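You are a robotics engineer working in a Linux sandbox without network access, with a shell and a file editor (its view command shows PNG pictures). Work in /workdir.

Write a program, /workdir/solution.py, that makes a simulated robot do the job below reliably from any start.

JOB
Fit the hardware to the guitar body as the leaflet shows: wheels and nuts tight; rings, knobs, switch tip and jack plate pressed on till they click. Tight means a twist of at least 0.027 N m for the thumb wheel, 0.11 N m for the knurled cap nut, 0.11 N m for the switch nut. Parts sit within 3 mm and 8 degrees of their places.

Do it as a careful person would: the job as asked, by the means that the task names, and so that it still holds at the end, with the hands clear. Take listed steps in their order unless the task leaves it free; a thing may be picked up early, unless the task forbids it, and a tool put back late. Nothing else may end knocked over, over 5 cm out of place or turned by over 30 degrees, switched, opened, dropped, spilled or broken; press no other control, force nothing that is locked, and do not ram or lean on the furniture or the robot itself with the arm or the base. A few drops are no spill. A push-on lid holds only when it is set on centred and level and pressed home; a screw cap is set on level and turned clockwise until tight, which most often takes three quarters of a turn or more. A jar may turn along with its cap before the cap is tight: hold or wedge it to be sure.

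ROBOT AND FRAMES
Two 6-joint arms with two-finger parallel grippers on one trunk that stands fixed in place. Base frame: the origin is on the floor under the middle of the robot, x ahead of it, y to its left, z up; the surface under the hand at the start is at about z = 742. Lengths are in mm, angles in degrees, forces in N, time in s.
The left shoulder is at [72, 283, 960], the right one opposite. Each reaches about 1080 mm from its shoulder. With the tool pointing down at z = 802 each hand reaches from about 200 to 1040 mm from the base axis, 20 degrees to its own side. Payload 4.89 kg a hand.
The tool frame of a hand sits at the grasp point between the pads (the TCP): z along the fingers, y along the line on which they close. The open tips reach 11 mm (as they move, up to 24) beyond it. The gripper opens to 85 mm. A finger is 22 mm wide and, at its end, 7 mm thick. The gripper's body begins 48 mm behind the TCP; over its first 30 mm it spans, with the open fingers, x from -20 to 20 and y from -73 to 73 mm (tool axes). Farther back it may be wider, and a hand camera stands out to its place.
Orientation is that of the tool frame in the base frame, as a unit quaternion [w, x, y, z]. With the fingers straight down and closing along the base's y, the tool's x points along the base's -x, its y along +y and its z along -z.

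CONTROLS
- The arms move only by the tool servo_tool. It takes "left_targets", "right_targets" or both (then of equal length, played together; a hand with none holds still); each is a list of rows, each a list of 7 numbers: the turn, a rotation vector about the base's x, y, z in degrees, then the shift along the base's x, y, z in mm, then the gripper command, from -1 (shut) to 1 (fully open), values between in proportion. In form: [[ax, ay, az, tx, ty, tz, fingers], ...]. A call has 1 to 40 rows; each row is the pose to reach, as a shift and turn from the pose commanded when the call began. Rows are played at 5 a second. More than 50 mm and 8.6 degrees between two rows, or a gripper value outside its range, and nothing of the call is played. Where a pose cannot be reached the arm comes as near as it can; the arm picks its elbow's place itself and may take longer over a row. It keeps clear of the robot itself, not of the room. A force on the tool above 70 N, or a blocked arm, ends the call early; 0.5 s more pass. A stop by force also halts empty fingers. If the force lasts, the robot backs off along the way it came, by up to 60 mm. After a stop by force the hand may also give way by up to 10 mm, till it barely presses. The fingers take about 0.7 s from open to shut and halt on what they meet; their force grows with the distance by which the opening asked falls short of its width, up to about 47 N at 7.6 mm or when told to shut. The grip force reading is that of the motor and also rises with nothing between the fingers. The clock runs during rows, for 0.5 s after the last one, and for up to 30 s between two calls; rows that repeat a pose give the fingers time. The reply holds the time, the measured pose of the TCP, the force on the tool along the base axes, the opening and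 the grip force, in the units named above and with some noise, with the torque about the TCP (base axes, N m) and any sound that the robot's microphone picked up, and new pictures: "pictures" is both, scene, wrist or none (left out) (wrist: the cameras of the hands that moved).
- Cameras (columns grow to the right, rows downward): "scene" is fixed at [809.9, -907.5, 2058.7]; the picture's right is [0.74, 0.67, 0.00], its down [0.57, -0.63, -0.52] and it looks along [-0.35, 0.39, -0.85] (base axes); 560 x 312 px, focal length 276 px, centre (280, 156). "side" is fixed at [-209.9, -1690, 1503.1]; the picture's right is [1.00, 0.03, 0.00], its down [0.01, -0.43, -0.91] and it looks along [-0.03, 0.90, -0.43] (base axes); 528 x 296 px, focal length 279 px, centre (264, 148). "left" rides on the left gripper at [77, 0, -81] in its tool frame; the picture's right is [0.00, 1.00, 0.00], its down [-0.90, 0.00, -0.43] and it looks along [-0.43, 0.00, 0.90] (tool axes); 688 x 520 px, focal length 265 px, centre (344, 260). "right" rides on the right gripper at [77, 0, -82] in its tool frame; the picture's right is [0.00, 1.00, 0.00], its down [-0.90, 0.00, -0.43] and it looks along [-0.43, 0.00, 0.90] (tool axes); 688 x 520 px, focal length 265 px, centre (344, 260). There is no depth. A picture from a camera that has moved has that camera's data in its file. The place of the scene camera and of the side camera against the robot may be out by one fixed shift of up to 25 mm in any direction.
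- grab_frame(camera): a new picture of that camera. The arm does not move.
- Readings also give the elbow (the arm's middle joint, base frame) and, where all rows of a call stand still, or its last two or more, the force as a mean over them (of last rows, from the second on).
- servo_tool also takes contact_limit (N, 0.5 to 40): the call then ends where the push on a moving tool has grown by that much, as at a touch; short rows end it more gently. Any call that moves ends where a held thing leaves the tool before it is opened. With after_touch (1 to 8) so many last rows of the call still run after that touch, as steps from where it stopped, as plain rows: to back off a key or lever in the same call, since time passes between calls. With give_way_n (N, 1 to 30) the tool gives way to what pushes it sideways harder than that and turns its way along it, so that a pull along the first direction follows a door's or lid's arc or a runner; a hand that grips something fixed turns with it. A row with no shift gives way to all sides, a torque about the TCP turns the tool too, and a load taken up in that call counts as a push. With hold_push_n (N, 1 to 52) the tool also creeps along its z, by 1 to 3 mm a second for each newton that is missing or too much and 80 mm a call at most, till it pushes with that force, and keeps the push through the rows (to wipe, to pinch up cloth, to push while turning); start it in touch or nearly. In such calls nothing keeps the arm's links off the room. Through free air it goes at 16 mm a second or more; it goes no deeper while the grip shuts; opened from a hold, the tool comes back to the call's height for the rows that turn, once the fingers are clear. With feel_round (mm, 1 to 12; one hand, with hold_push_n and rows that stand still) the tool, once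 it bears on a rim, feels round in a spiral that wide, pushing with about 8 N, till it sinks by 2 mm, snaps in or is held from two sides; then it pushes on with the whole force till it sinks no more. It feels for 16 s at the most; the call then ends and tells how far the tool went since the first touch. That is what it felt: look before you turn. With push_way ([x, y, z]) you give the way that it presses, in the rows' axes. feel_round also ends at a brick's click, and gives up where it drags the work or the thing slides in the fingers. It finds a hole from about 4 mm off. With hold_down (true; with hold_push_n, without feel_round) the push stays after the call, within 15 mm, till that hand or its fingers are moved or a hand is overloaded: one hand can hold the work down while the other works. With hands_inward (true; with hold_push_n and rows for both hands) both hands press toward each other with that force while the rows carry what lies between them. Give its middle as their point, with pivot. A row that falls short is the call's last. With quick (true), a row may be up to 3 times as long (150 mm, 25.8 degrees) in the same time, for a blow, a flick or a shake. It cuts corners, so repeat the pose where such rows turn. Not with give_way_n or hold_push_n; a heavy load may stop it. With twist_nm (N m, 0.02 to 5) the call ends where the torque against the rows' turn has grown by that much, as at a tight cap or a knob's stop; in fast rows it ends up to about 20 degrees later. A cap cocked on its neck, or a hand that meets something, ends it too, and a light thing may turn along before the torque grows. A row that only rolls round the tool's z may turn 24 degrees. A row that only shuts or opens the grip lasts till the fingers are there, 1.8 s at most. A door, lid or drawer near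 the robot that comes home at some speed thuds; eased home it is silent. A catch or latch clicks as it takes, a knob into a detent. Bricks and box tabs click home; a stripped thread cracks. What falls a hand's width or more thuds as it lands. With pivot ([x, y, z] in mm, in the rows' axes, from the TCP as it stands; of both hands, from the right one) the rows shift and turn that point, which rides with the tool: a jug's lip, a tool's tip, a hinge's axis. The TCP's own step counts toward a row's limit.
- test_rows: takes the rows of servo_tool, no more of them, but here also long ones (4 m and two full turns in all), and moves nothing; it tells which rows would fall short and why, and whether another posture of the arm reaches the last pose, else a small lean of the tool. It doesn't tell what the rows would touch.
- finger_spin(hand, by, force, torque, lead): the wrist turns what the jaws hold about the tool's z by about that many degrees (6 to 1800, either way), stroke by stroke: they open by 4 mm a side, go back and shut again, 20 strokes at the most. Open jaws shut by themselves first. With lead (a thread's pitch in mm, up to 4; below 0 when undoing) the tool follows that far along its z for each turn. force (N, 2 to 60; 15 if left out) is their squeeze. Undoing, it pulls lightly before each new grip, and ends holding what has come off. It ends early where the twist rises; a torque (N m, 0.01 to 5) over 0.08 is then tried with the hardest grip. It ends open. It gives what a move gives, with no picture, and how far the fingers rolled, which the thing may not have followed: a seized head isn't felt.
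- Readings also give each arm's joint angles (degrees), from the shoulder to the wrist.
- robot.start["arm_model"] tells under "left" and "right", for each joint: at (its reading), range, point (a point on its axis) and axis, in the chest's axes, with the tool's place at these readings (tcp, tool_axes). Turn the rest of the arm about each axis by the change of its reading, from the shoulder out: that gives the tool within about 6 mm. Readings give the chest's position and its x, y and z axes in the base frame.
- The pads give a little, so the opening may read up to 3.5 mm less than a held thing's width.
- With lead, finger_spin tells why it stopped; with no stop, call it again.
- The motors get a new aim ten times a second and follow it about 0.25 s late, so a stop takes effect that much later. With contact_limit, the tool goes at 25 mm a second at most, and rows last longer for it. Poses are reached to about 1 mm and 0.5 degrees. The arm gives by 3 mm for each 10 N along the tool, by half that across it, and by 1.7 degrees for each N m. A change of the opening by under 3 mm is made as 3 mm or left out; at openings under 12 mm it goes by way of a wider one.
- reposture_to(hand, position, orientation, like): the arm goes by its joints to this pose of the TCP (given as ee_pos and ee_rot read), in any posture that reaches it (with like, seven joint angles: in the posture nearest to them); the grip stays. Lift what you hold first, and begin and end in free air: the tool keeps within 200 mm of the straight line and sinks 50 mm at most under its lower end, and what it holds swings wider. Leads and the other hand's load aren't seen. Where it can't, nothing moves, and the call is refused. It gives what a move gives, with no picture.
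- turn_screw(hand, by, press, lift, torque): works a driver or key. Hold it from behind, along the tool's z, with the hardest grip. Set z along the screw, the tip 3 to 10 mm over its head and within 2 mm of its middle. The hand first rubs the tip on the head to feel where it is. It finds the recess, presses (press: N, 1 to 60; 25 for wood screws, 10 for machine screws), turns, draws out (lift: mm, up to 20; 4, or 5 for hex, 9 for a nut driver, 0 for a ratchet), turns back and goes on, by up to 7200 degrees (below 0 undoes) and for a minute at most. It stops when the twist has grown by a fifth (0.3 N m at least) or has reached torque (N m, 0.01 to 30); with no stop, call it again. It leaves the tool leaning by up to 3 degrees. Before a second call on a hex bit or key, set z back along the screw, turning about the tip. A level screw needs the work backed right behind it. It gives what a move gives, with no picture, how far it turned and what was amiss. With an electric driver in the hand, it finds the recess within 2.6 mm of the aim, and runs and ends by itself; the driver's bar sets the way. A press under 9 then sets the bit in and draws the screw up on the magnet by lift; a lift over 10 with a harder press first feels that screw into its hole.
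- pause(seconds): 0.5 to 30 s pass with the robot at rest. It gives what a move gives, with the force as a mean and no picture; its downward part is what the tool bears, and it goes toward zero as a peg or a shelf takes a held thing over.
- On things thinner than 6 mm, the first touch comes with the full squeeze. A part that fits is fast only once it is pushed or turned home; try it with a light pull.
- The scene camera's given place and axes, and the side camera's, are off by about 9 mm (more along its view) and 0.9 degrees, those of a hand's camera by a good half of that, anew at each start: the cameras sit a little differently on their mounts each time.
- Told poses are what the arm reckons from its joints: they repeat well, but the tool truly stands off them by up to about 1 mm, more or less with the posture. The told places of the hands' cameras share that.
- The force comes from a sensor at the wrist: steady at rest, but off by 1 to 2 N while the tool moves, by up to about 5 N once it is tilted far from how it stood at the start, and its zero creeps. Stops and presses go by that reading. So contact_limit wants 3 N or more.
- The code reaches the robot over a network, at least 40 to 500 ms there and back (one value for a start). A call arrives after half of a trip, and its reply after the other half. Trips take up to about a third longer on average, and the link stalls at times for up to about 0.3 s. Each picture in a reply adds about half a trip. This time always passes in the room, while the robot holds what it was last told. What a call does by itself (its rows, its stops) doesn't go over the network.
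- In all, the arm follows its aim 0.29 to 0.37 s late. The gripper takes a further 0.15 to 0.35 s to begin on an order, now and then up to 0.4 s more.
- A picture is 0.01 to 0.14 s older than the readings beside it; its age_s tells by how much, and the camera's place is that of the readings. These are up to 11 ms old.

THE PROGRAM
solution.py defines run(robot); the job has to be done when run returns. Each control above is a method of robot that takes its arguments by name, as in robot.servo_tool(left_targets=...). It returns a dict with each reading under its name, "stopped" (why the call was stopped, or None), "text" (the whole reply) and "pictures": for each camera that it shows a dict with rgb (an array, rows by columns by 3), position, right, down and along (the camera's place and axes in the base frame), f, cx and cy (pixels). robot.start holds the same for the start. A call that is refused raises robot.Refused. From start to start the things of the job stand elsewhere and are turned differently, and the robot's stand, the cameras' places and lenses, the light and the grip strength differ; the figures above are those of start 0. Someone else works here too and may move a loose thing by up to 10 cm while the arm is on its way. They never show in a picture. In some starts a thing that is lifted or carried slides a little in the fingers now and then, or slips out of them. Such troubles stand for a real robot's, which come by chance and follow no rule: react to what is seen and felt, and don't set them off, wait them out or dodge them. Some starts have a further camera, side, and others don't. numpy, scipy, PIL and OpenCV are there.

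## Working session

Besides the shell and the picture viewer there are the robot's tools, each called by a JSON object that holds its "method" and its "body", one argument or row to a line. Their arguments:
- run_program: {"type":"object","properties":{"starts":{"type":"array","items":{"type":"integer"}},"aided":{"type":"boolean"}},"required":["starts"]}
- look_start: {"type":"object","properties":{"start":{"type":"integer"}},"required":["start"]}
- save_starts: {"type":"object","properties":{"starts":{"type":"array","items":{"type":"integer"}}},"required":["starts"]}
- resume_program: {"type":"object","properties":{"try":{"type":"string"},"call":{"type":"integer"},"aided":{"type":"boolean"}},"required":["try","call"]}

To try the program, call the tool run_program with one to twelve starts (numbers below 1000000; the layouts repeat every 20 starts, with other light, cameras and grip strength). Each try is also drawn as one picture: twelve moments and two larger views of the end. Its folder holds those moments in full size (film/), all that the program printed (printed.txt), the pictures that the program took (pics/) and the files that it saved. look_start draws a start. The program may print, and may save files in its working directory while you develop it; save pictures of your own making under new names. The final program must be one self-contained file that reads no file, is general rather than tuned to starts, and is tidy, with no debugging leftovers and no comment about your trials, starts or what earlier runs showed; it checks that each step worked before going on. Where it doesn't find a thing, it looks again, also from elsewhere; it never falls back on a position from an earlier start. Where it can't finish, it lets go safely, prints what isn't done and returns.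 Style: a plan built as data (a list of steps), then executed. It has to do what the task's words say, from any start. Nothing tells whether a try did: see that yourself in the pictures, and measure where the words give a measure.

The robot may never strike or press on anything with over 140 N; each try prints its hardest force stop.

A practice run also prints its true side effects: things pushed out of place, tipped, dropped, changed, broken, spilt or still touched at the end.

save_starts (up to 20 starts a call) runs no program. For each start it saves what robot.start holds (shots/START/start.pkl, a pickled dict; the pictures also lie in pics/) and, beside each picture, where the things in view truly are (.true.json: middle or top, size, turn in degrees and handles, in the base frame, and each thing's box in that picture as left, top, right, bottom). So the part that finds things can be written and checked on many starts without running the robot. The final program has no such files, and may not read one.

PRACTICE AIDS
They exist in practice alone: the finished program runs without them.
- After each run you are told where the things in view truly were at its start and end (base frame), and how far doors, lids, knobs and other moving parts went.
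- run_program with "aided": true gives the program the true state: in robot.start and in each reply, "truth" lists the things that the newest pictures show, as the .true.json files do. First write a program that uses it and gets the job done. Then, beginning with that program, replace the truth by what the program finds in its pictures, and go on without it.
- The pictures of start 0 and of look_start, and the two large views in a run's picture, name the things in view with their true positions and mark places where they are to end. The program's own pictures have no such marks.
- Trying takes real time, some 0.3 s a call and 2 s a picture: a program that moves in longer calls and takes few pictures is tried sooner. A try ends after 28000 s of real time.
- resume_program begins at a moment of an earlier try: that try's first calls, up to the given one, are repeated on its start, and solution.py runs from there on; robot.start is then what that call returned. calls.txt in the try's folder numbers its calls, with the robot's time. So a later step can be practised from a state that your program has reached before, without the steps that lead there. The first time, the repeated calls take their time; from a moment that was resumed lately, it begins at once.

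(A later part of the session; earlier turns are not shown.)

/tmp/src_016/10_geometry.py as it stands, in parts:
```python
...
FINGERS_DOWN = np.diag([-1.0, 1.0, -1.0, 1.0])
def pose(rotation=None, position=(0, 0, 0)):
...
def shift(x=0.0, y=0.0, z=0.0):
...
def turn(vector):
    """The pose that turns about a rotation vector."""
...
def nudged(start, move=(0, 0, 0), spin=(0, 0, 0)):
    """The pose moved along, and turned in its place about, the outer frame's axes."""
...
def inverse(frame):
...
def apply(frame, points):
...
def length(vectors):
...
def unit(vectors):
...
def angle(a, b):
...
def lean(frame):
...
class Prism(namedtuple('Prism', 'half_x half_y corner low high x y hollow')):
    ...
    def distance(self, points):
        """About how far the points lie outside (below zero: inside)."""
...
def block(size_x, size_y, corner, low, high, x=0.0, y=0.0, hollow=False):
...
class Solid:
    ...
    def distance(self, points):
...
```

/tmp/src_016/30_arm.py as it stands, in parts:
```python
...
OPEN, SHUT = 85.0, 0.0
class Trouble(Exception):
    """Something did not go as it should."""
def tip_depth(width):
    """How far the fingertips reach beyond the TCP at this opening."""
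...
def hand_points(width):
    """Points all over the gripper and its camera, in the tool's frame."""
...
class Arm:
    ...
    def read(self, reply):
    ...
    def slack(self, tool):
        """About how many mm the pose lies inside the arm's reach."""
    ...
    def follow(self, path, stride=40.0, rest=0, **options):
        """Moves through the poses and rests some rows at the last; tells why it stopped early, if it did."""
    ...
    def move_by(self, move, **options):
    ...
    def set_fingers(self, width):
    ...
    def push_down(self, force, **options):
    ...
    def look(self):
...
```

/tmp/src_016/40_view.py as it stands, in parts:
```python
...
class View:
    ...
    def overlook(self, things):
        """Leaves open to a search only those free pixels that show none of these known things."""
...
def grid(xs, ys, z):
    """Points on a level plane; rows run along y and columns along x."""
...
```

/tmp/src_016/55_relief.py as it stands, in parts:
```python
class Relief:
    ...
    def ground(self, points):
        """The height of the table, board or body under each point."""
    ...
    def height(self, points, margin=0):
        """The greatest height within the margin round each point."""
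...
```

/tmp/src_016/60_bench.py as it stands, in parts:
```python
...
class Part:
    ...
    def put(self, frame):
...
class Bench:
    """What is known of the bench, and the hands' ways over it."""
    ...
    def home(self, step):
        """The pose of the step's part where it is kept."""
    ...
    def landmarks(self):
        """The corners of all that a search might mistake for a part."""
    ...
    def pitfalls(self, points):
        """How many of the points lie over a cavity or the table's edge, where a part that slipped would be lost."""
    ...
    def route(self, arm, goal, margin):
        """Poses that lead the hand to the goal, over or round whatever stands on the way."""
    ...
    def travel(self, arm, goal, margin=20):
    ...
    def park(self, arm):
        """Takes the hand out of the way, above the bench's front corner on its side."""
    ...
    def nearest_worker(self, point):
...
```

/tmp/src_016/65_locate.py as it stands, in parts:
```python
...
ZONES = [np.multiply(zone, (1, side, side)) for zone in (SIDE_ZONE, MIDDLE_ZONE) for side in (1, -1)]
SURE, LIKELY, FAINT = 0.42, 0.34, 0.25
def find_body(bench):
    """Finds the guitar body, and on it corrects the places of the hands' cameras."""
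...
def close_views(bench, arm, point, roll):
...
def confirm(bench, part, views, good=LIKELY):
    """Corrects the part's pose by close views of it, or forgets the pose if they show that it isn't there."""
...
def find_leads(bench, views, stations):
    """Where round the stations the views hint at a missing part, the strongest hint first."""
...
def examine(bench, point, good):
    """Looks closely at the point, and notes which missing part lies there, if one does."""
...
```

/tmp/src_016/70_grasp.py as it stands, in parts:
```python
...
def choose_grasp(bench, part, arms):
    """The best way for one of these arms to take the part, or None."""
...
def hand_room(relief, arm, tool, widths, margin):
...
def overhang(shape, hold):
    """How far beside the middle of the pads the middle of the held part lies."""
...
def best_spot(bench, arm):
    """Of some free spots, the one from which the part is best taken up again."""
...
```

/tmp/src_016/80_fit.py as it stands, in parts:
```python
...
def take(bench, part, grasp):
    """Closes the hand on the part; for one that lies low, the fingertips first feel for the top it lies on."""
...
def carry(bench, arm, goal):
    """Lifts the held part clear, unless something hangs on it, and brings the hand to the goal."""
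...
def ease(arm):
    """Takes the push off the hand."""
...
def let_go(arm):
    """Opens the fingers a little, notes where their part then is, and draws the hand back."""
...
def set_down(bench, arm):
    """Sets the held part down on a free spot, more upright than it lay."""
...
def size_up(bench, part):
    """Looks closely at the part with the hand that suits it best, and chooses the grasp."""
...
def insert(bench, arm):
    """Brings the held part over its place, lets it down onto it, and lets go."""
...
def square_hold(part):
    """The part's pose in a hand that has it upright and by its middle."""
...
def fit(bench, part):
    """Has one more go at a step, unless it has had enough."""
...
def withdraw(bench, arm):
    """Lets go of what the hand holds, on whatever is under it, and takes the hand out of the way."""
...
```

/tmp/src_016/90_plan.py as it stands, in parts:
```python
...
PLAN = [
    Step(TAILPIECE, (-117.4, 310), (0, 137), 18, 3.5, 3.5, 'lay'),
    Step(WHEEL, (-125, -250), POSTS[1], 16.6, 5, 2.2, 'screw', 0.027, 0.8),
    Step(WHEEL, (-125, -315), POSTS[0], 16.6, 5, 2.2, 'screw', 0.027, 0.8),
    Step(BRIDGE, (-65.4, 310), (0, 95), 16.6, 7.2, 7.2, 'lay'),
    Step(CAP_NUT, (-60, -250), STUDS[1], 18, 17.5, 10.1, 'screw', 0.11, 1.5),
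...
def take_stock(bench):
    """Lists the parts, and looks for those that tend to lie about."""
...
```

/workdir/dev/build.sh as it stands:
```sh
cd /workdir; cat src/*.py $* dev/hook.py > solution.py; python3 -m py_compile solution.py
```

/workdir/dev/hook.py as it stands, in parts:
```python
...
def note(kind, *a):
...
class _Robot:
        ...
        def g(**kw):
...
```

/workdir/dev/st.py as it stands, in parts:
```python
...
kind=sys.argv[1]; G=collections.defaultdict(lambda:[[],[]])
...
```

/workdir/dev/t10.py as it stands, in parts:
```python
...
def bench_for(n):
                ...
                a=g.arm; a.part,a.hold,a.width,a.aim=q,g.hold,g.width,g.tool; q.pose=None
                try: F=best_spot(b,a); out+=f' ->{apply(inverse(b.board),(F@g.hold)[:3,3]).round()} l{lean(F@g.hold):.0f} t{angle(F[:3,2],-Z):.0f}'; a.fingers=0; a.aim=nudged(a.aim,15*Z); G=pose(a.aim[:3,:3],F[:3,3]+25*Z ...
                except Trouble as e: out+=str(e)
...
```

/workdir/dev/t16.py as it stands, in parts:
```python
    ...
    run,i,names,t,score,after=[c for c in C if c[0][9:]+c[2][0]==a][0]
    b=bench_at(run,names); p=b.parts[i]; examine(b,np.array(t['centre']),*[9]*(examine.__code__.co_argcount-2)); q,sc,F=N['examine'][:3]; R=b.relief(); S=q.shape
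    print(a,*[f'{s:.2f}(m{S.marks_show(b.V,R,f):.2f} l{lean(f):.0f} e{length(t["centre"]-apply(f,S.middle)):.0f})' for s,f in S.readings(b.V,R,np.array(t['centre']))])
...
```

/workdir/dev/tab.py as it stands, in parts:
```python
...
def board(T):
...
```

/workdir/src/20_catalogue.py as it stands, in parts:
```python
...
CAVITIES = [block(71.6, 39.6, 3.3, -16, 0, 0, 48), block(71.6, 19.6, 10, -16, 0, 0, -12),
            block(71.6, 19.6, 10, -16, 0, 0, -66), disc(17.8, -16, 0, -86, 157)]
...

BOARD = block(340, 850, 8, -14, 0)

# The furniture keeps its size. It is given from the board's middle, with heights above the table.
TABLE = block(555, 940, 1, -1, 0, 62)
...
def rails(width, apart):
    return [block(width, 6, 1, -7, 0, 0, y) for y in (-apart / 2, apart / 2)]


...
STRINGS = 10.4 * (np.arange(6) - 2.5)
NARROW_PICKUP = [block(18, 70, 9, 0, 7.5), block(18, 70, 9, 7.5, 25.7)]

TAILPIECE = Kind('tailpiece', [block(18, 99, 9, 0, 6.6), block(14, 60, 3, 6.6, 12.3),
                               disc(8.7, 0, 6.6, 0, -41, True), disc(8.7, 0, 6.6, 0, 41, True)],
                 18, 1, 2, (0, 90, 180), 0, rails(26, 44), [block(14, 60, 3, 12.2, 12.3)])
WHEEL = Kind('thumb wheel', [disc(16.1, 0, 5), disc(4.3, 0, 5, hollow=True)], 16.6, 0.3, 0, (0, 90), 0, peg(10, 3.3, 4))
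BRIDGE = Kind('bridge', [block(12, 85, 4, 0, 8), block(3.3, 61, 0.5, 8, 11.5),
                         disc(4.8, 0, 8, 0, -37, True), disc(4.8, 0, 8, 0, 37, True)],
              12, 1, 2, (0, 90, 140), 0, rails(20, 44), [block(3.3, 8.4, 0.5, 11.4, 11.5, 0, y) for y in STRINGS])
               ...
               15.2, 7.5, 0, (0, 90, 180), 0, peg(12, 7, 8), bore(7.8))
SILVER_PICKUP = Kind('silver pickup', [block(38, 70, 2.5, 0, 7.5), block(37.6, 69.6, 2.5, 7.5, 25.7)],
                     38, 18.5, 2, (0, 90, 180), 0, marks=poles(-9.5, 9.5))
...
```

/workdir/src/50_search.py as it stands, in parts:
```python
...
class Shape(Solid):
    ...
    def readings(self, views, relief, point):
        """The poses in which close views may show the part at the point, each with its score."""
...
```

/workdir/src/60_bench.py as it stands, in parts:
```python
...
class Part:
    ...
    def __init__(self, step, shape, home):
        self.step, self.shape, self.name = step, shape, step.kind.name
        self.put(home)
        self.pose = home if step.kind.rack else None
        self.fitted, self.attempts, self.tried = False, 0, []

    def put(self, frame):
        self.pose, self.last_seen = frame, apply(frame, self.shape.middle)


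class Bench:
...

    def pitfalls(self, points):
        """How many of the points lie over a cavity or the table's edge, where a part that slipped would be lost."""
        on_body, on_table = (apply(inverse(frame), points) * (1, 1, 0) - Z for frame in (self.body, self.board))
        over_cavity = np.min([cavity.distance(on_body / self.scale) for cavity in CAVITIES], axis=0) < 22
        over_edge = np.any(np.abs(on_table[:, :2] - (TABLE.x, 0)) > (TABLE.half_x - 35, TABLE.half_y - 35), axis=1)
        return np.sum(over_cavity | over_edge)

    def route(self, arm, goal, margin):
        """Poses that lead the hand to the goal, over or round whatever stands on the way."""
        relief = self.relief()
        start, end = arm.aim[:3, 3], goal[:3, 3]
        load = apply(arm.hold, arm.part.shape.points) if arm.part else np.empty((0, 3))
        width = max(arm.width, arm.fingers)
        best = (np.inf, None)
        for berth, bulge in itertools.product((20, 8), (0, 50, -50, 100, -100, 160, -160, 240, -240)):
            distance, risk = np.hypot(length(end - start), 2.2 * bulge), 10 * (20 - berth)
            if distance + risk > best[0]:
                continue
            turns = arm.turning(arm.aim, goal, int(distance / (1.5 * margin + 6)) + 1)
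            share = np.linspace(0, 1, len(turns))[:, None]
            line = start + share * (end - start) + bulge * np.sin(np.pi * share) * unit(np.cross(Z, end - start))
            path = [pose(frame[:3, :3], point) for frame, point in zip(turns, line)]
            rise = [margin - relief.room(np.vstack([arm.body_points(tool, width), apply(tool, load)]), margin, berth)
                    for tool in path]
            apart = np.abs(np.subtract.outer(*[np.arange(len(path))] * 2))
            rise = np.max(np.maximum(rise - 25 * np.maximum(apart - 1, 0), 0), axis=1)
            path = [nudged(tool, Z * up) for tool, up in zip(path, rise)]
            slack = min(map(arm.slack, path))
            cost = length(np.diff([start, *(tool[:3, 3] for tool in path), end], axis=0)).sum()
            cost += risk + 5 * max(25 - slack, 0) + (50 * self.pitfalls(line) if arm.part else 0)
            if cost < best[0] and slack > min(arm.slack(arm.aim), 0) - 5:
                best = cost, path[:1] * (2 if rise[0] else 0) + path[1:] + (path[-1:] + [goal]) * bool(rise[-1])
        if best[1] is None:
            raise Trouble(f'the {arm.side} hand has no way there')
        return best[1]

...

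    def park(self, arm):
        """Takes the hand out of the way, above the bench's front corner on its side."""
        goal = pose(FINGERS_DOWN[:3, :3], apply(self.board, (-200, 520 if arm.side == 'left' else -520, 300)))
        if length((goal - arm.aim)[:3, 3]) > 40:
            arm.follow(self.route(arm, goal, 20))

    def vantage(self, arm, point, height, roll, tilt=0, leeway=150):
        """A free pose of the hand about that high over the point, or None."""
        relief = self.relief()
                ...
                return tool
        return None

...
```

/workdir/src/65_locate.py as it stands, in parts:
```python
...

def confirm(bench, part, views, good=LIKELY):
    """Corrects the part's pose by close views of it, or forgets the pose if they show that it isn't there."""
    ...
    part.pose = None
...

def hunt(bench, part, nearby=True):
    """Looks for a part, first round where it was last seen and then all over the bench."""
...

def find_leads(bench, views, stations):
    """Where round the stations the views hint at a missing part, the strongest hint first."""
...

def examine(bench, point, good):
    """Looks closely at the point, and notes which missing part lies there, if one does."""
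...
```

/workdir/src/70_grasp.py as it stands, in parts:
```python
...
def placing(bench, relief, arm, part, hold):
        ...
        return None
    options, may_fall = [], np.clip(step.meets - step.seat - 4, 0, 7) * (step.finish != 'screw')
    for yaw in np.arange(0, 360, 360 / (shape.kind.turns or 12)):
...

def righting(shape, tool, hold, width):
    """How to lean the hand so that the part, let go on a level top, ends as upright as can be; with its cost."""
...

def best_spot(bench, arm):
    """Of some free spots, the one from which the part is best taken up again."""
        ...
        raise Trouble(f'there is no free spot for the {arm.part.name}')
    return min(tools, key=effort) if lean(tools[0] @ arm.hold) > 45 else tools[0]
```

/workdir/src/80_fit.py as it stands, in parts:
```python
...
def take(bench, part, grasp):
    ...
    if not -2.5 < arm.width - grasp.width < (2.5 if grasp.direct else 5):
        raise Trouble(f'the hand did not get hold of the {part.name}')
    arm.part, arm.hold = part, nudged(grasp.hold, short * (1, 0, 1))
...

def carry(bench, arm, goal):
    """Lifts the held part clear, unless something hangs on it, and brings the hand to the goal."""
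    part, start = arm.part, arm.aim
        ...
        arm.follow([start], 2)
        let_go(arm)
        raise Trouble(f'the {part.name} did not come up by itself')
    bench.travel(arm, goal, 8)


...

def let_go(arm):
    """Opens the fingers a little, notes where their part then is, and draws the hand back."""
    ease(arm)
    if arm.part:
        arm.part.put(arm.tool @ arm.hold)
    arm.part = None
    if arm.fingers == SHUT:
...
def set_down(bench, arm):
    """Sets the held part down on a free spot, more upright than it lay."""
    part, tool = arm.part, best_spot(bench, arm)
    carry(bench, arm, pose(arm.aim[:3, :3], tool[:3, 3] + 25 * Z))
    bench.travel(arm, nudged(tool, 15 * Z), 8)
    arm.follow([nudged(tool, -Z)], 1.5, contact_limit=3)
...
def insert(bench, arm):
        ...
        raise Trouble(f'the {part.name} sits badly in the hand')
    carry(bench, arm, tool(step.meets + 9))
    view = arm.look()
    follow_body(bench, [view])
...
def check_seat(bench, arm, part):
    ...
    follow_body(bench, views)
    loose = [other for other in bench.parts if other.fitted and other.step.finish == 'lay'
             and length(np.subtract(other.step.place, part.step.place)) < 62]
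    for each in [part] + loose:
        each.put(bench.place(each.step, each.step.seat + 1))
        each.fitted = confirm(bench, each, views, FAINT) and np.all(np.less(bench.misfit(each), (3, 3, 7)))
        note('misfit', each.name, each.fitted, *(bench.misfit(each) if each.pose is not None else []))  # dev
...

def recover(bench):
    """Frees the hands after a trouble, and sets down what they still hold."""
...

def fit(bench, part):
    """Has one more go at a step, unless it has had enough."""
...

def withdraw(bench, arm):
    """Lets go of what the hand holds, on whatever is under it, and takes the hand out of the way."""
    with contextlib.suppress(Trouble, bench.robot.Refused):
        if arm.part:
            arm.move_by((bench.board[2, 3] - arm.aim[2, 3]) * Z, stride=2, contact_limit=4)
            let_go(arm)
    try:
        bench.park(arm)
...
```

View /tmp/a.png

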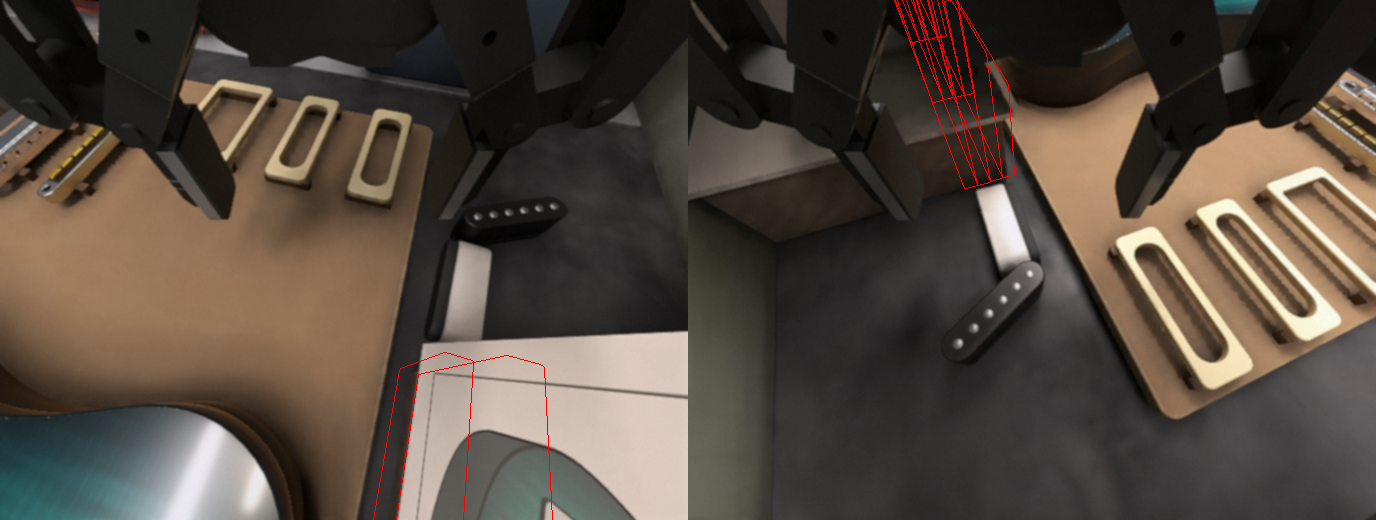

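```bash
cd /workdir; python3 - <<'E'
import sys; sys.path.insert(0,'dev'); from ed import *
sub('20',"[block(18, 70, 9, 0, 7.5), block(18, 70, 9, 7.5, 25.7)]","[block(18, 70, 9, 0, 6), block(18, 70, 9, 6, 26)]")
sub('20',"[block(38, 70, 2.5, 0, 7.5), block(37.6, 69.6, 2.5, 7.5, 25.7)]","[block(38, 70, 2.5, 0, 6), block(37.6, 69.6, 2.5, 6, 26)]")
sub('20',"18, 1, 2, (0, 90, 180), 0, rails(26, 44)","18, 1, 2, (0, 90, 109, 180), 0, rails(26, 44)")
# bench
sub('60',"self.fitted, self.attempts, self.tried = False, 0, []","self.fitted, self.attempts, self.tried, self.missed = False, 0, [], []")
cut('60',"    def pitfalls","    def route",'''    def pitfalls(self, points):
        """How many of the points lie where a part that slipped would be hard to get back."""
        on_body, on_table = (apply(inverse(frame), points) * (1, 1, 0) - Z for frame in (self.body, self.board))
        filled = [part.step.place for part in self.parts if part.fitted]
        risks = [cavity.distance(on_body / self.scale) < 22 for cavity in CAVITIES if cavity[5:7] not in filled]
        risks += [np.abs(on_table[:, 1]) > TABLE.half_y - 45, on_table[:, 0] < TABLE.x - TABLE.half_x + 70,
                  (on_table[:, 0] > 115) & (np.abs(on_table[:, 1]) < 230)]
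        return np.any(risks, axis=0).sum()

''')
cut('60',"    def park","    def vantage",'''    def park(self, arm):
        """Takes the hand out of the way, high on its own side."""
        goal = pose(FINGERS_DOWN[:3, :3], (450, np.copysign(560, arm.base[1]), self.board[2, 3] + 300))
        if length((goal - arm.aim)[:3, 3]) > 40:
            arm.follow(self.route(arm, goal, 20))

''')
# locate
sub('65',"def confirm(bench, part, views, good=LIKELY):","def confirm(bench, part, views, good=FAINT):")
sub('80',"confirm(bench, each, views, FAINT)","confirm(bench, each, views)")
cut('65',"def hunt(","def find_leads",'''def look_below(bench, part):
    """Looks whether the part has come down on its rack or on its place, if it was last seen right above that."""
    step, last_seen, views = part.step, part.last_seen, []
    for frame in [bench.home(step)] + [bench.place(step, height) for height in (step.meets, step.rests, step.seat)]:
        if length((frame[:3, 3] - last_seen)[:2]) < 12:
            views = views or close_views(bench, bench.nearest_worker(last_seen), frame[:3, 3], 45)
            part.put(frame)
            if confirm(bench, part, views, SURE):
                return
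    part.last_seen = last_seen


def hunt(bench, part, nearby=True):
    """Looks for a part, first round where it was last seen and then all over the bench."""
    x, y, _ = apply(inverse(bench.board), part.last_seen)
    zones = [(zone, SURE) for zone in sorted(ZONES, key=lambda zone: length(zone[:, :2].mean(0) - (x, y)))]
    if nearby:
        zones.insert(0, (np.array([(x, y, roll) for roll in (-110, 0, 110)]), LIKELY))
        look_below(bench, part)
    for leniency, (zone, good) in itertools.product((0, SURE - LIKELY), zones):
        if part.pose is None:
            comb(bench, zone, good - leniency)
    if part.pose is None:
        raise Trouble(f'the {part.name} was not found')


def comb(bench, zone, good):
    """Looks a zone over for all missing parts, and examines what may be one."""
    def accept(least):
        for score, found, frame in sorted(finds, key=lambda find: -find[0]):
            if score > least and found.pose is None:
                found.put(frame)

    views, stations = [], apply(bench.board, zone * (1, 1, 0))
    for station, roll in zip(stations, zone[:, 2]):
        views += bench.views(bench.nearest_worker(station), station, [(140, roll)])
    leads, examined, finds = find_leads(bench, views, stations), [], []
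    del views
    for _, part, point in leads:
        known = examined + [other.last_seen for other in bench.parts if other.pose is not None]
        if part.pose is None and length(np.array(known) - point).min() > 12:
            examined.append(point)
            finds.append(examine(bench, point))
            accept(SURE)
    accept(good)


''')
cut('65',"def examine(",None,'''def examine(bench, point):
    """Looks closely at the point: how likely a missing part lies there, which one, and how."""
    views = bench.views(bench.nearest_worker(point), point, [(65, -110), (65, 0), (65, 110)])
    relief = bench.relief()
    for view in views:
        view.overlook(bench.landmarks())
    finds = [(score - 0.05 * sum(length(point - miss) < 15 for miss in part.missed), part, frame)
             for part in bench.parts if part.pose is None for score, frame in part.shape.readings(views, relief, point)]
    score, part, frame = max(finds, key=lambda find: find[0])  # dev
    note('examine', part, score, frame, frame, views)  # dev
    note('  others', [(round(s, 2), p.name, round(lean(f))) for s, p, f in finds])  # dev
    return max(finds, key=lambda find: find[0])
''')
sub('80',"""        raise Trouble(f'the hand did not get hold""","""        part.missed.append(part.last_seen)
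        raise Trouble(f'the hand did not get hold""")
sub('80',"""    loose = [other for other in bench.parts if other.fitted and other.step.finish == 'lay'
             and length""","""    loose = [other for other in bench.parts if other.fitted and other.step.finish == 'lay'
             and part.step.finish == 'press' and length""")
# righting
cut('70',"def righting","def best_spot",'''def needs_rails(shape, hold):
    """Whether the part is too long to be righted by its ends, so that a finger has to come out from under it."""
    return shape.kind in (TAILPIECE, BRIDGE) and angle(hold[:3, 2], -Z) > 60


def righting(shape, tool, hold, width):
    """How to lean the hand so that the part, once let go, ends as upright as can be; with its cost."""
    apart, on_rails = angle(hold[:3, 2], -Z), needs_rails(shape, hold)
    axis = unit(np.cross(-Z, hold[:3, 2])) if apart < 170 else X if on_rails else -Y
    slants = np.unique(np.minimum(np.arange(0, 61 if on_rails else 56, 5), apart))
    options = []
    for leaning in [pose(tool[:3, :3])] + [FINGERS_DOWN @ turn(-axis * slant) for slant in slants]:
        frame = leaning @ hold
        hand_low = min((hand_points(round(opening)) @ leaning[2, :3]).min() for opening in (width, width + 5))
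        part_low = apply(frame, shape.hull)[:, 2].min()
        fall = max(part_low - hand_low - RAIL_HEIGHT * on_rails, 0)
        quarters = np.searchsorted((35, 135), angle(frame[2, :3] / np.ptp(shape.hull, axis=0), Z))
        settled = shape.across / 2 if quarters == 1 else shape.middle[2]
        tumble = max(fall + apply(frame, shape.middle)[2] - part_low - settled - 7, 0)
        options.append((60 * quarters + 0.4 * abs(lean(frame) - 90 * quarters) + 3 * fall + 15 * tumble, leaning))
    return min(options, key=lambda option: option[0])


def stands(bench, relief, arm):
    """Where the held part might be set down, the roomiest and nearest first: each a point and a turn."""
    if needs_rails(arm.part.shape, arm.hold):
        racks = [bench.home(step)[:3, 3] for step in PLAN if step.kind in (TAILPIECE, BRIDGE)]
        yield from itertools.product(racks, (0, 180, 15, -15, 165, 195))
    spots = apply(bench.board, grid(np.arange(-120, 121, 20), np.arange(-380, 381, 20), 0).reshape(-1, 3))
    crowding = sum(np.clip(relief.height(spots, margin) - spots[:, 2], 0, 50) for margin in (20, 40, 60, 80))
    yield from itertools.product(spots[np.argsort(crowding + 0.15 * length(spots - arm.aim[:3, 3]))], range(0, 360, 45))


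def free_spots(bench, arm):
    """Poses of the hand in which it can set its part down where it can be taken up again."""
    part, relief = arm.part, bench.relief()
    leaning = righting(part.shape, arm.aim, arm.hold, arm.width)[1]
    lengthwise = (inverse(bench.board) @ leaning @ arm.hold)[:2, 1]
    place = bench.place(part.step, part.step.seat + 25) @ FINGERS_DOWN
    fitters = [worker for worker in bench.workers if worker.slack(place) > 0]
    for spot, yaw in stands(bench, relief, arm):
        tool = turn(Z * (yaw + np.degrees(np.arctan2(*lengthwise)))) @ leaning
        points = apply(tool @ arm.hold, part.shape.points)
        centre = (points.mean(0) + 2 * tool[:3, 2] * tip_depth(arm.width)) / 3
        offset = spot - (*centre[:2], points[:, 2].min())
        tool, points = nudged(tool, offset), points + offset
        is_level = relief.ground(spot + 1.5 * (points - spot)).min() > bench.board[2, 3] - 1
        if not is_level or relief.height(points, 20).max() > spot[2] + 1:
            continue
        again = pose(FINGERS_DOWN[:3, :3], spot + 25 * Z)
        if any(fitter.slack(again) > 20 and hand_room(relief, fitter, again, (50,), 8) > 0 for fitter in fitters):
            if arm.slack(tool) > 20 and hand_room(relief, arm, nudged(tool, 15 * Z), (arm.width + 10,), 4) > 8:
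                yield tool


''')
sub('70',"    return min(tools, key=effort) if lean(tools[0] @ arm.hold) > 45 else tools[0]","""    is_awkward = lean(tools[0] @ arm.hold) > 45 and not needs_rails(arm.part.shape, arm.hold)
    return min(tools, key=effort) if is_awkward else tools[0]""")
sub('80',"""    carry(bench, arm, pose(arm.aim[:3, :3], tool[:3, 3] + 25 * Z))
    bench.travel""","""    lift(arm)
    unturned = pose(arm.aim[:3, :3], tool[:3, 3] + 25 * Z)
    if arm.slack(unturned) > 25 and hand_room(bench.relief(), arm, unturned, (arm.width,), 8) > -20:
        bench.travel(arm, unturned, 8)
    bench.travel""")
sub('80','''def carry(bench, arm, goal):
    """Lifts the held part clear, unless something hangs on it, and brings the hand to the goal."""''','''def lift(arm):
    """Lifts the held part clear, unless something hangs on it."""''')
sub('80',"""by itself')
    bench.travel(arm, goal, 8)
""","""by itself')
""")
sub('80',"    carry(bench, arm, tool(step.meets + 9))\n","    lift(arm)\n    bench.travel(arm, tool(step.meets + 9), 8)\n")
cut('80',"def recover","def fit(",'''def unload(bench, arm):
    """Sets down what the hand holds: on a free spot or, failing that, on whatever is under it."""
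    with contextlib.suppress(Trouble, bench.robot.Refused):
        set_down(bench, arm)
    if arm.part:
        arm.move_by((bench.board[2, 3] - arm.aim[2, 3]) * Z, stride=1.5, contact_limit=4)
        let_go(arm, is_sure=False)


def recover(bench):
    """Frees the hands after a trouble, and sets down what they still hold."""
    for arm in bench.workers:
        ease(arm)
        if arm.part:
            unload(bench, arm)
        elif hand_room(bench.relief(), arm, arm.aim, (OPEN,), 8) < 20:
            let_go(arm)


''')
cut('80',"def withdraw",None,'''def withdraw(bench, arm):
    """Takes the hand out of the way."""
    try:
        bench.park(arm)
    except (Trouble, bench.robot.Refused):
        arm.move_by(80 * Z)
''')
sub('80','''def let_go(arm):
    """Opens the fingers a little, notes where their part then is, and draws the hand back."""
    ease(arm)
    if arm.part:
        arm.part.put(arm.tool @ arm.hold)
''','''def let_go(arm, is_sure=True):
    """Opens the fingers a little, notes where their part then is, if that is sure, and draws the hand back."""
    ease(arm)
    if arm.part:
        arm.part.put(arm.tool @ arm.hold, is_sure)
''')
sub('80',"""    let_go(arm)
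    if lean(part.pose) > 3:
        part.pose = None
""","""    let_go(arm, lean(arm.tool @ arm.hold) < 3)
""")
sub('80',"    part, tool = arm.part, best_spot(bench, arm)\n","    tool = best_spot(bench, arm)\n")
sub('60',"""        self.put(home)
        self.pose = home if step.kind.rack else None
""","""        self.put(home, bool(step.kind.rack))
""")
sub('60',"""    def put(self, frame):
        self.pose, self.last_seen = frame, apply""","""    def put(self, frame, is_sure=True):
        self.pose, self.last_seen = frame if is_sure else None, apply""")
sub('dev/t15.py',"q,sc,F=N","q,sc,F=N")
E
cd dev; cat > t17.py <<'E'
# righting plans for tailpiece/bridge lying wrong, all layouts; ring margins
from t10 import *
for n in map(int,sys.argv[1:]):
    b=bench_for(n); out=f'{n} s{b.scale:.2f}'
    for i,l in ((0,180),(0,109),(3,90)):
        q=b.parts[i]; F=b.board@shift(-20,-290,0)@turn(Z*20)@turn(Y*l); F=b.body@shift(70,0,0)@turn(Y*l); F[2,3]+=F[2,3]-apply(F,q.shape.hull)[:,2].min()
        if l==109: F=b.home(q.step)@turn(Y*l); F[2,3]+=F[2,3]-apply(F,q.shape.hull)[:,2].min()
        q.put(F); g=choose_grasp(b,q,b.workers)
        if not g: out+=' NONE'; continue
        out+=f' [{q.name}{l} {g.arm.side[0]} c{g.cost:.0f} lean{angle(g.tool[:3,2],-Z):.0f} o{overhang(q.shape,g.hold):.0f}'
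        a=g.arm; a.part,a.hold,a.width,a.aim=q,g.hold,g.width,g.tool; q.pose=None
        try: F=best_spot(b,a); out+=f' ->{apply(inverse(b.board),(F@g.hold)[:3,3]).round()} l{lean(F@g.hold):.0f} t{angle(F[:3,2],-Z):.0f}'; a.fingers=0; a.aim=nudged(a.aim,15*Z); b.route(a,nudged(F,15*Z),8)
        except Trouble as e: out+=str(e)
        a.part=None; out+=']'; q.put(b.place(q.step,q.step.seat))
    for q in b.parts[:9]: q.put(b.place(q.step,q.step.seat))
    q=b.parts[9]; a=b.workers[0]; out+=f' ring room {hand_room(b.relief(q),a,b.place(q.step,0)@inverse(square_hold(q)),(q.shape.across,q.shape.across+7),1):.1f}'
    print(' '.join(out.replace('. ',' ').replace('.]',']').split()),flush=True)
E
export OMP_NUM_THREADS=1 OPENBLAS_NUM_THREADS=1; python3 t17.py 0 1 2 3 & python3 t17.py 4 5 7 10; wait
```

```text
Traceback (most recent call last):
Traceback (most recent call last):
  File "/workdir/dev/t17.py", line 8, in <module>
    q.put(F); g=choose_grasp(b,q,b.workers)
                ~~~~~~~~~~~~^^^^^^^^^^^^^^^
  File "/workdir/dev/t17.py", line 8, in <module>
    q.put(F); g=choose_grasp(b,q,b.workers)
                ~~~~~~~~~~~~^^^^^^^^^^^^^^^
  File "/workdir/src/70_grasp.py", line 78, in choose_grasp
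    total += 0 if direct else 30 + righting(shape, tool, hold, width)[0]
                                   ~~~~~~~~^^^^^^^^^^^^^^^^^^^^^^^^^^
  File "/workdir/src/70_grasp.py", line 78, in choose_grasp
    total += 0 if direct else 30 + righting(shape, tool, hold, width)[0]
                                   ~~~~~~~~^^^^^^^^^^^^^^^^^^^^^^^^^^
  File "/workdir/src/70_grasp.py", line 124, in righting
    fall = max(part_low - hand_low - RAIL_HEIGHT * on_rails, 0)
                                     ^^^^^^^^^^^
  File "/workdir/src/70_grasp.py", line 124, in righting
    fall = max(part_low - hand_low - RAIL_HEIGHT * on_rails, 0)
                                     ^^^^^^^^^^^
NameError: name 'RAIL_HEIGHT' is not defined
NameError: name 'RAIL_HEIGHT' is not defined
```

```bash
cd /workdir; python3 - <<'E'
import sys; sys.path.insert(0,'dev'); from ed import *
sub('20',"block(width, 6, 1, -7, 0, 0, y)","block(width, 6, 1, -RAIL_HEIGHT, 0, 0, y)")
sub('20',"BOARD = block(340, 850, 8, -14, 0)\n","BOARD = block(340, 850, 8, -14, 0)\nRAIL_HEIGHT = 7\n")
E
cd dev; export OMP_NUM_THREADS=1 OPENBLAS_NUM_THREADS=1; python3 t17.py 0 1 2 3 2>&1 | tail & python3 t17.py 4 5 7 10 2>&1 | tail; wait
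```

```text
4 s0.98 [tailpiece180 r c123 lean0 o0there is no free spot for the tailpiece] [tailpiece109 l c64 lean19 o0there is no free spot for the tailpiece] [bridge90 r c66 lean15 o0 ->[-68 305 15] l30 t60] ring room -5.2
5 s0.94 [tailpiece180 r c124 lean0 o0 ->[-114 289 18] l120 t60] [tailpiece109 r c65 lean19 o0 ->[-103 290 11] l35 t55] [bridge90 r c67 lean15 o0 ->[-106 289 14] l30 t60] ring room -4.6
7 s0.99 [tailpiece180 r c123 lean0 o0there is no free spot for the tailpiece] [tailpiece109 r c63 lean19 o0there is no free spot for the tailpiece] [bridge90 r c66 lean0 o0 ->[-123 306 10] l35 t55] ring room -5.3
10 s0.95 [tailpiece180 r c123 lean0 o0there is no free spot for the tailpiece] [tailpiece109 l c65 lean19 o0there is no free spot for the tailpiece] [bridge90 r c66 lean15 o0 ->[-115 294 14] l30 t60] ring room -4.9
0 s0.97 [tailpiece180 r c123 lean0 o0 ->[-118 300 19] l120 t60] [tailpiece109 l c65 lean19 o0there is no free spot for the tailpiece] [bridge90 r c66 lean15 o0 ->[-118 300 14] l30 t60] ring room -3.8
1 s0.99 [tailpiece180 r c123 lean0 o0there is no free spot for the tailpiece] [tailpiece109 l c64 lean19 o0there is no free spot for the tailpiece] [bridge90 r c66 lean0 o0 ->[-71 306 10] l35 t55] ring room -4.1
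2 s0.93 [tailpiece180 r c124 lean0 o0there is no free spot for the tailpiece] [tailpiece109 l c65 lean19 o0there is no free spot for the tailpiece] [bridge90 r c66 lean15 o0 ->[-113 288 14] l30 t60] ring room -4.6
3 s0.93 [tailpiece180 r c124 lean0 o0 ->[-113 287 18] l120 t60] [tailpiece109 l c65 lean19 o0 ->[-115 287 11] l30 t60] [bridge90 r c67 lean15 o0 ->[-113 286 14] l30 t60] ring room -4.6
```

```bash
cd /workdir; python3 - <<'E'
import sys; sys.path.insert(0,'dev'); from ed import *
sub('70',"step.meets - step.seat - 4, 0, 7","step.meets - step.seat - 3, 0, 7")
sub('70',"        if not is_level or","        note('stand', yaw, is_level, relief.height(points, 20).max() - spot[2], arm.slack(tool), hand_room(relief, arm, nudged(tool, 15 * Z), (arm.width + 10,), 4), spot[2] - bench.board[2, 3])  # tmp\n        if not is_level or")
E
cd dev; cat > /tmp/z.py <<'E'
import sys; sys.path.insert(0,'/workdir/dev')
import lib
def nt(k,*a):
    if k=='stand' and a[-1]>3 and a[0] in (0,180): print([round(float(x)) for x in a[:-1]],end='\n' if a[0]==180 else ' ')
lib.note=nt
exec(open('t17.py').read())
E
python3 /tmp/z.py 4 2 | cut -c1-100
```

```text
[0, 1, 20, -53, 4] [180, 1, 20, 207, 13]
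[0, 1, 11, -92, 0] [180, 1, 11, 185, 1]
[0, 1, 20, -18, 3] [180, 1, 20, 131, 1]
[0, 1, 11, 28, -3] [180, 1, 11, 81, -3]
[0, 1, 20, 175, 18] [180, 1, 20, -6, 14]
[0, 1, 0, 154, 14] [180, 1, 0, -47, 11]
4 s0.98 [tailpiece180 r c123 lean0 o0there is no free spot for the tailpiece] [tailpiece109 l c64 le
[0, 1, 0, -78, 3] [180, 1, 0, 210, 6]
[0, 1, 11, -116, 1] [180, 1, 11, 186, 1]
[0, 1, 0, 3, 5] [180, 1, 0, 123, 1]
[0, 1, 11, 44, -3] [180, 1, 11, 76, -3]
[0, 1, 0, 178, 9] [180, 1, 0, -34, 13]
[0, 1, 0, 154, 13] [180, 1, 0, -74, -15]
2 s0.93 [tailpiece180 r c124 lean0 o0there is no free spot for the tailpiece] [tailpiece109 l c65 le
```

```bash
cd /workdir; python3 - <<'E'
import sys; sys.path.insert(0,'dev'); from ed import *
cut('70',"def needs_rails","def best_spot",'''def needs_gap(shape, hold):
    """Whether the part is too long to be righted by its ends, so that a finger has to come out from under it."""
    return shape.kind in (TAILPIECE, BRIDGE) and angle(hold[:3, 2], -Z) > 60


def rightings(shape, tool, hold, width):
    """Ways to lean the hand so that the part ends more upright once it is let go, each with its cost, the best first."""
    apart, over_gap = angle(hold[:3, 2], -Z), needs_gap(shape, hold)
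    axis = unit(np.cross(-Z, hold[:3, 2])) if apart < 170 else X if over_gap else -Y
    slants = np.unique(np.minimum(np.arange(0, 61 if over_gap else 56, 5), apart))
    options = []
    for leaning in [pose(tool[:3, :3])] + [FINGERS_DOWN @ turn(-axis * slant) for slant in slants]:
        frame = leaning @ hold
        hand_low = min((hand_points(round(opening)) @ leaning[2, :3]).min() for opening in (width, width + 5))
        part_low = apply(frame, shape.hull)[:, 2].min()
        fall = 0 if over_gap else max(part_low - hand_low, 0)
        quarters = np.searchsorted((35, 135), angle(frame[2, :3] / np.ptp(shape.hull, axis=0), Z))
        settled = shape.across / 2 if quarters == 1 else shape.middle[2]
        tumble = max(fall + apply(frame, shape.middle)[2] - part_low - settled - 7, 0)
        options.append((60 * quarters + 0.4 * abs(lean(frame) - 90 * quarters) + 3 * fall + 15 * tumble, leaning))
    return sorted(options, key=lambda option: option[0])


def stands(bench, relief, arm):
    """How the held part might be set down, the roomiest and nearest first: each a leaning, a point and a turn."""
    leanings = [leaning for _, leaning in rightings(arm.part.shape, arm.aim, arm.hold, arm.width)]
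    if needs_gap(arm.part.shape, arm.hold):
        gaps = [bench.home(step)[:3, 3] for step in PLAN if step.kind in (TAILPIECE, BRIDGE)]
        gaps.append(apply(bench.body, bench.scale * CAVITIES[0].y * Y))
        return itertools.product(leanings[:4], gaps, (0, 180, 15, -15, 165, 195))
    spots = apply(bench.board, grid(np.arange(-120, 121, 20), np.arange(-380, 381, 20), 0).reshape(-1, 3))
    crowding = sum(np.clip(relief.height(spots, margin) - spots[:, 2], 0, 50) for margin in (20, 40, 60, 80))
    spots = spots[np.argsort(crowding + 0.15 * length(spots - arm.aim[:3, 3]))]
    return itertools.product(leanings[:1], spots, range(0, 360, 45))


def free_spots(bench, arm):
    """Poses of the hand in which it can set its part down where it can be taken up again."""
    part, relief = arm.part, bench.relief()
    place = bench.place(part.step, part.step.seat + 25) @ FINGERS_DOWN
    fitters = [worker for worker in bench.workers if worker.slack(place) > 0]
    berth = 5 if needs_gap(part.shape, arm.hold) else 20
    for leaning, spot, yaw in stands(bench, relief, arm):
        lengthwise = (inverse(bench.board) @ leaning @ arm.hold)[:2, 1]
        tool = turn(Z * (yaw + np.degrees(np.arctan2(*lengthwise)))) @ leaning
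        points = apply(tool @ arm.hold, part.shape.points)
        centre = (points.mean(0) + tool[:3, 2] * tip_depth(arm.width)) / 2
        offset = spot - (*centre[:2], points[:, 2].min())
        tool, points = nudged(tool, offset), points + offset
        is_level = relief.ground(spot + 1.5 * (points - spot)).min() > bench.board[2, 3] - 1
        if not is_level or relief.height(points, berth).max() > spot[2] + 1:
            continue
        again = pose(FINGERS_DOWN[:3, :3], spot + 25 * Z)
        if any(fitter.slack(again) > 20 and hand_room(relief, fitter, again, (50,), 8) > berth - 20 for fitter in fitters):
            if arm.slack(tool) > 20 and hand_room(relief, arm, nudged(tool, 15 * Z), (arm.width + 7,), 4) > 12:
                yield tool


''')
sub('70',"not needs_rails(","not needs_gap(")
sub('70',"righting(shape, tool, hold, width)[0]","rightings(shape, tool, hold, width)[0][0]")
E
cd dev; export OMP_NUM_THREADS=1 OPENBLAS_NUM_THREADS=1; (python3 t17.py 0 1 2 3 2>&1 | tail & python3 t17.py 4 5 7 10 2>&1 | tail; wait) | sed -e 's/there is no free spot for the [a-z]*/ NO/g' -e 's/tailpiece//g' -e 's/ring.*//'
```

```text
4 s0.98 [180 r c123 lean0 o0 ->[-115 304 19] l180 t0] [109 l c63 lean19 o0 ->[-120 302 11] l30 t60] [bridge90 r c63 lean0 o0 ->[-120 304 10] l30 t60] 
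5 s0.94 [180 r c123 lean0 o0 ->[-110 290 18] l180 t0] [109 r c63 lean19 o0 ->[-115 289 11] l30 t60] [bridge90 r c64 lean0 o0 ->[-105 290 10] l35 t55] 
7 s0.99 [180 r c123 lean0 o0 ->[-121 308 19] l120 t60] [109 r c63 lean19 o0 ->[-122 308 11] l30 t60] [bridge90 r c63 lean0 o0 ->[-122 308 10] l30 t60] 
10 s0.95 [180 r c123 lean0 o0 ->[-115 293 18] l120 t60] [109 l c63 lean19 o0 ->[-5 40 45] l35 t55] [bridge90 r c63 lean0 o0 ->[-116 293 9] l30 t60] 
0 s0.97 [180 r c123 lean0 o0 ->[-113 299 19] l180 t0] [109 l c63 lean19 o0 ->[-5 41 46] l35 t55] [bridge90 r c63 lean0 o0 ->[-118 301 10] l30 t60] 
1 s0.99 [180 r c123 lean0 o0 ->[-120 305 19] l120 t60] [109 l c63 lean19 o0 ->[-121 305 11] l30 t60] [bridge90 r c63 lean0 o0 ->[-121 306 10] l30 t60] 
2 s0.93 [180 r c123 lean0 o0 ->[-109 287 18] l180 t0] [109 l c63 lean19 o0 ->[-5 39 44] l35 t55] [bridge90 r c63 lean0 o0 ->[-66 287 10] l35 t55] 
3 s0.93 [180 r c123 lean0 o0 ->[-113 287 18] l120 t60] [109 l c63 lean19 o0 ->[-114 287 11] l30 t60] [bridge90 r c63 lean0 o0 ->[-114 287 10] l35 t55] 
```

```bash
cd /workdir; python3 - <<'E'
import sys; sys.path.insert(0,'dev'); from ed import *
sub('70',"(35, 135)","(35, 137)")
sub('70',"(arm.width + 7,), 4) > 12","(arm.width + 7,), 4) > 10")
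E
cat > dev/x1.py <<'E'


# practice only: flat washer trials, then righting of long parts
_R = np.random.default_rng()
def _locate(b, p):
    if p.pose is None: hunt(b, p)
    g = size_up(b, p); return g
def _washer(b):
    p = b.parts[13]; g = _locate(b, p); arm = g.arm; take(b, p, g); set_down(b, arm)
    V = [(0, -1.5, 0, 0), (0, -1.5, 1.5, 0), (0, -1.5, 0, 6), (0, -40, 0, 6), (30, -1.5, 0, 0), (30, -40, 1, 0), (0, -3.5, 0.7, 0), (0, -1.5, 4, 0)]
    for k in _R.permutation(len(V)):
        pitch, squeeze, deeper, push = V[k]
        try:
            g = _locate(b, p); arm = g.arm if g else arm; w = g.width
            T = g.tool @ shift(z=tip_depth(w)) @ turn(Y * pitch) @ shift(x=np.sign(pitch) * 7, z=-tip_depth(w)); T = nudged(T, Z * (0.4 - hand_room(b.relief(p), arm, T, (w,), 0)))
            arm.fingers = w + 8; b.travel(arm, nudged(T, 25 * Z), 8); arm.follow([nudged(T, 3 * Z)], 2.5, rest=2, contact_limit=5)
            arm.set_fingers(w + 3.5)
            arm.follow([nudged(T, -4 * Z)], .7, contact_limit=3); z0 = arm.tool[2, 3] - T[2, 3]
            if deeper: arm.move_by(-deeper * Z, rest=2)
            f0 = arm.force[2]
            if push: arm.push_down(push); arm.fingers = max(w + squeeze, 0); arm.push_down(push)
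            else: arm.set_fingers(w + squeeze)
            w1, f1 = arm.width, arm.force[2]
            arm.move_by(20 * Z, stride=2, rest=2); v = arm.look()
            up = [t['centre'][2] - p.last_seen[2] for t in _S['truth'] if 'washer' in t['name']]
            note('TRIAL', V[k], 'z0', z0, 'f', f0, f1, 'w', w, w1, arm.width, 'up', np.round(up), v.name)
            arm.follow([nudged(T, 1 * Z)], 2, contact_limit=4); arm.set_fingers(w + 8); arm.move_by(25 * Z)
            if not confirm(b, p, close_views(b, arm, p.last_seen, 45)): hunt(b, p)
        except Exception as e: note('TRIAL', V[k], repr(e)); recover(b)
def _right(b, p):
    for k in range(3):
        g = _locate(b, p)
        if lean(p.pose) > 45: break
        arm = g.arm; take(b, p, g); T = best_spot(b, arm); lift(arm)
        Ts = [nudged(T @ shift(z=20) @ turn(X * s * 60) @ shift(z=-20), Z * _R.uniform(18, 30)) for s in (1, -1)]
        b.travel(arm, max(Ts, key=lambda T: min(arm.slack(T), 50) + 10 * min(hand_room(b.relief(), arm, T, (40,), 8), 0)), 8)
        p.put(arm.tool @ arm.hold, False); arm.part = None; arm.set_fingers(45); arm.follow([nudged(T, 25 * Z)])
    note('TRIAL', p.name, 'lies', lean(p.pose))
    while not p.fitted and p.attempts < 5: fit(b, p)
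    note('TRIAL', p.name, p.fitted, p.attempts)
def run(robot):
    b = Bench(robot); find_body(b); take_stock(b)
    PLAN[3] = b.parts[3].step = PLAN[3]._replace(rests=2, seat=2)
    for f in (lambda: _right(b, b.parts[0]), lambda: _right(b, b.parts[3]), lambda: _washer(b)):
        try: f()
        except Exception as e: note('TRIAL', repr(e)); recover(b)
    print('ok')
E
sh dev/build.sh dev/x1.py; python3 -c "import solution" ; rm -f log.txt
```

```text
(no output)
```

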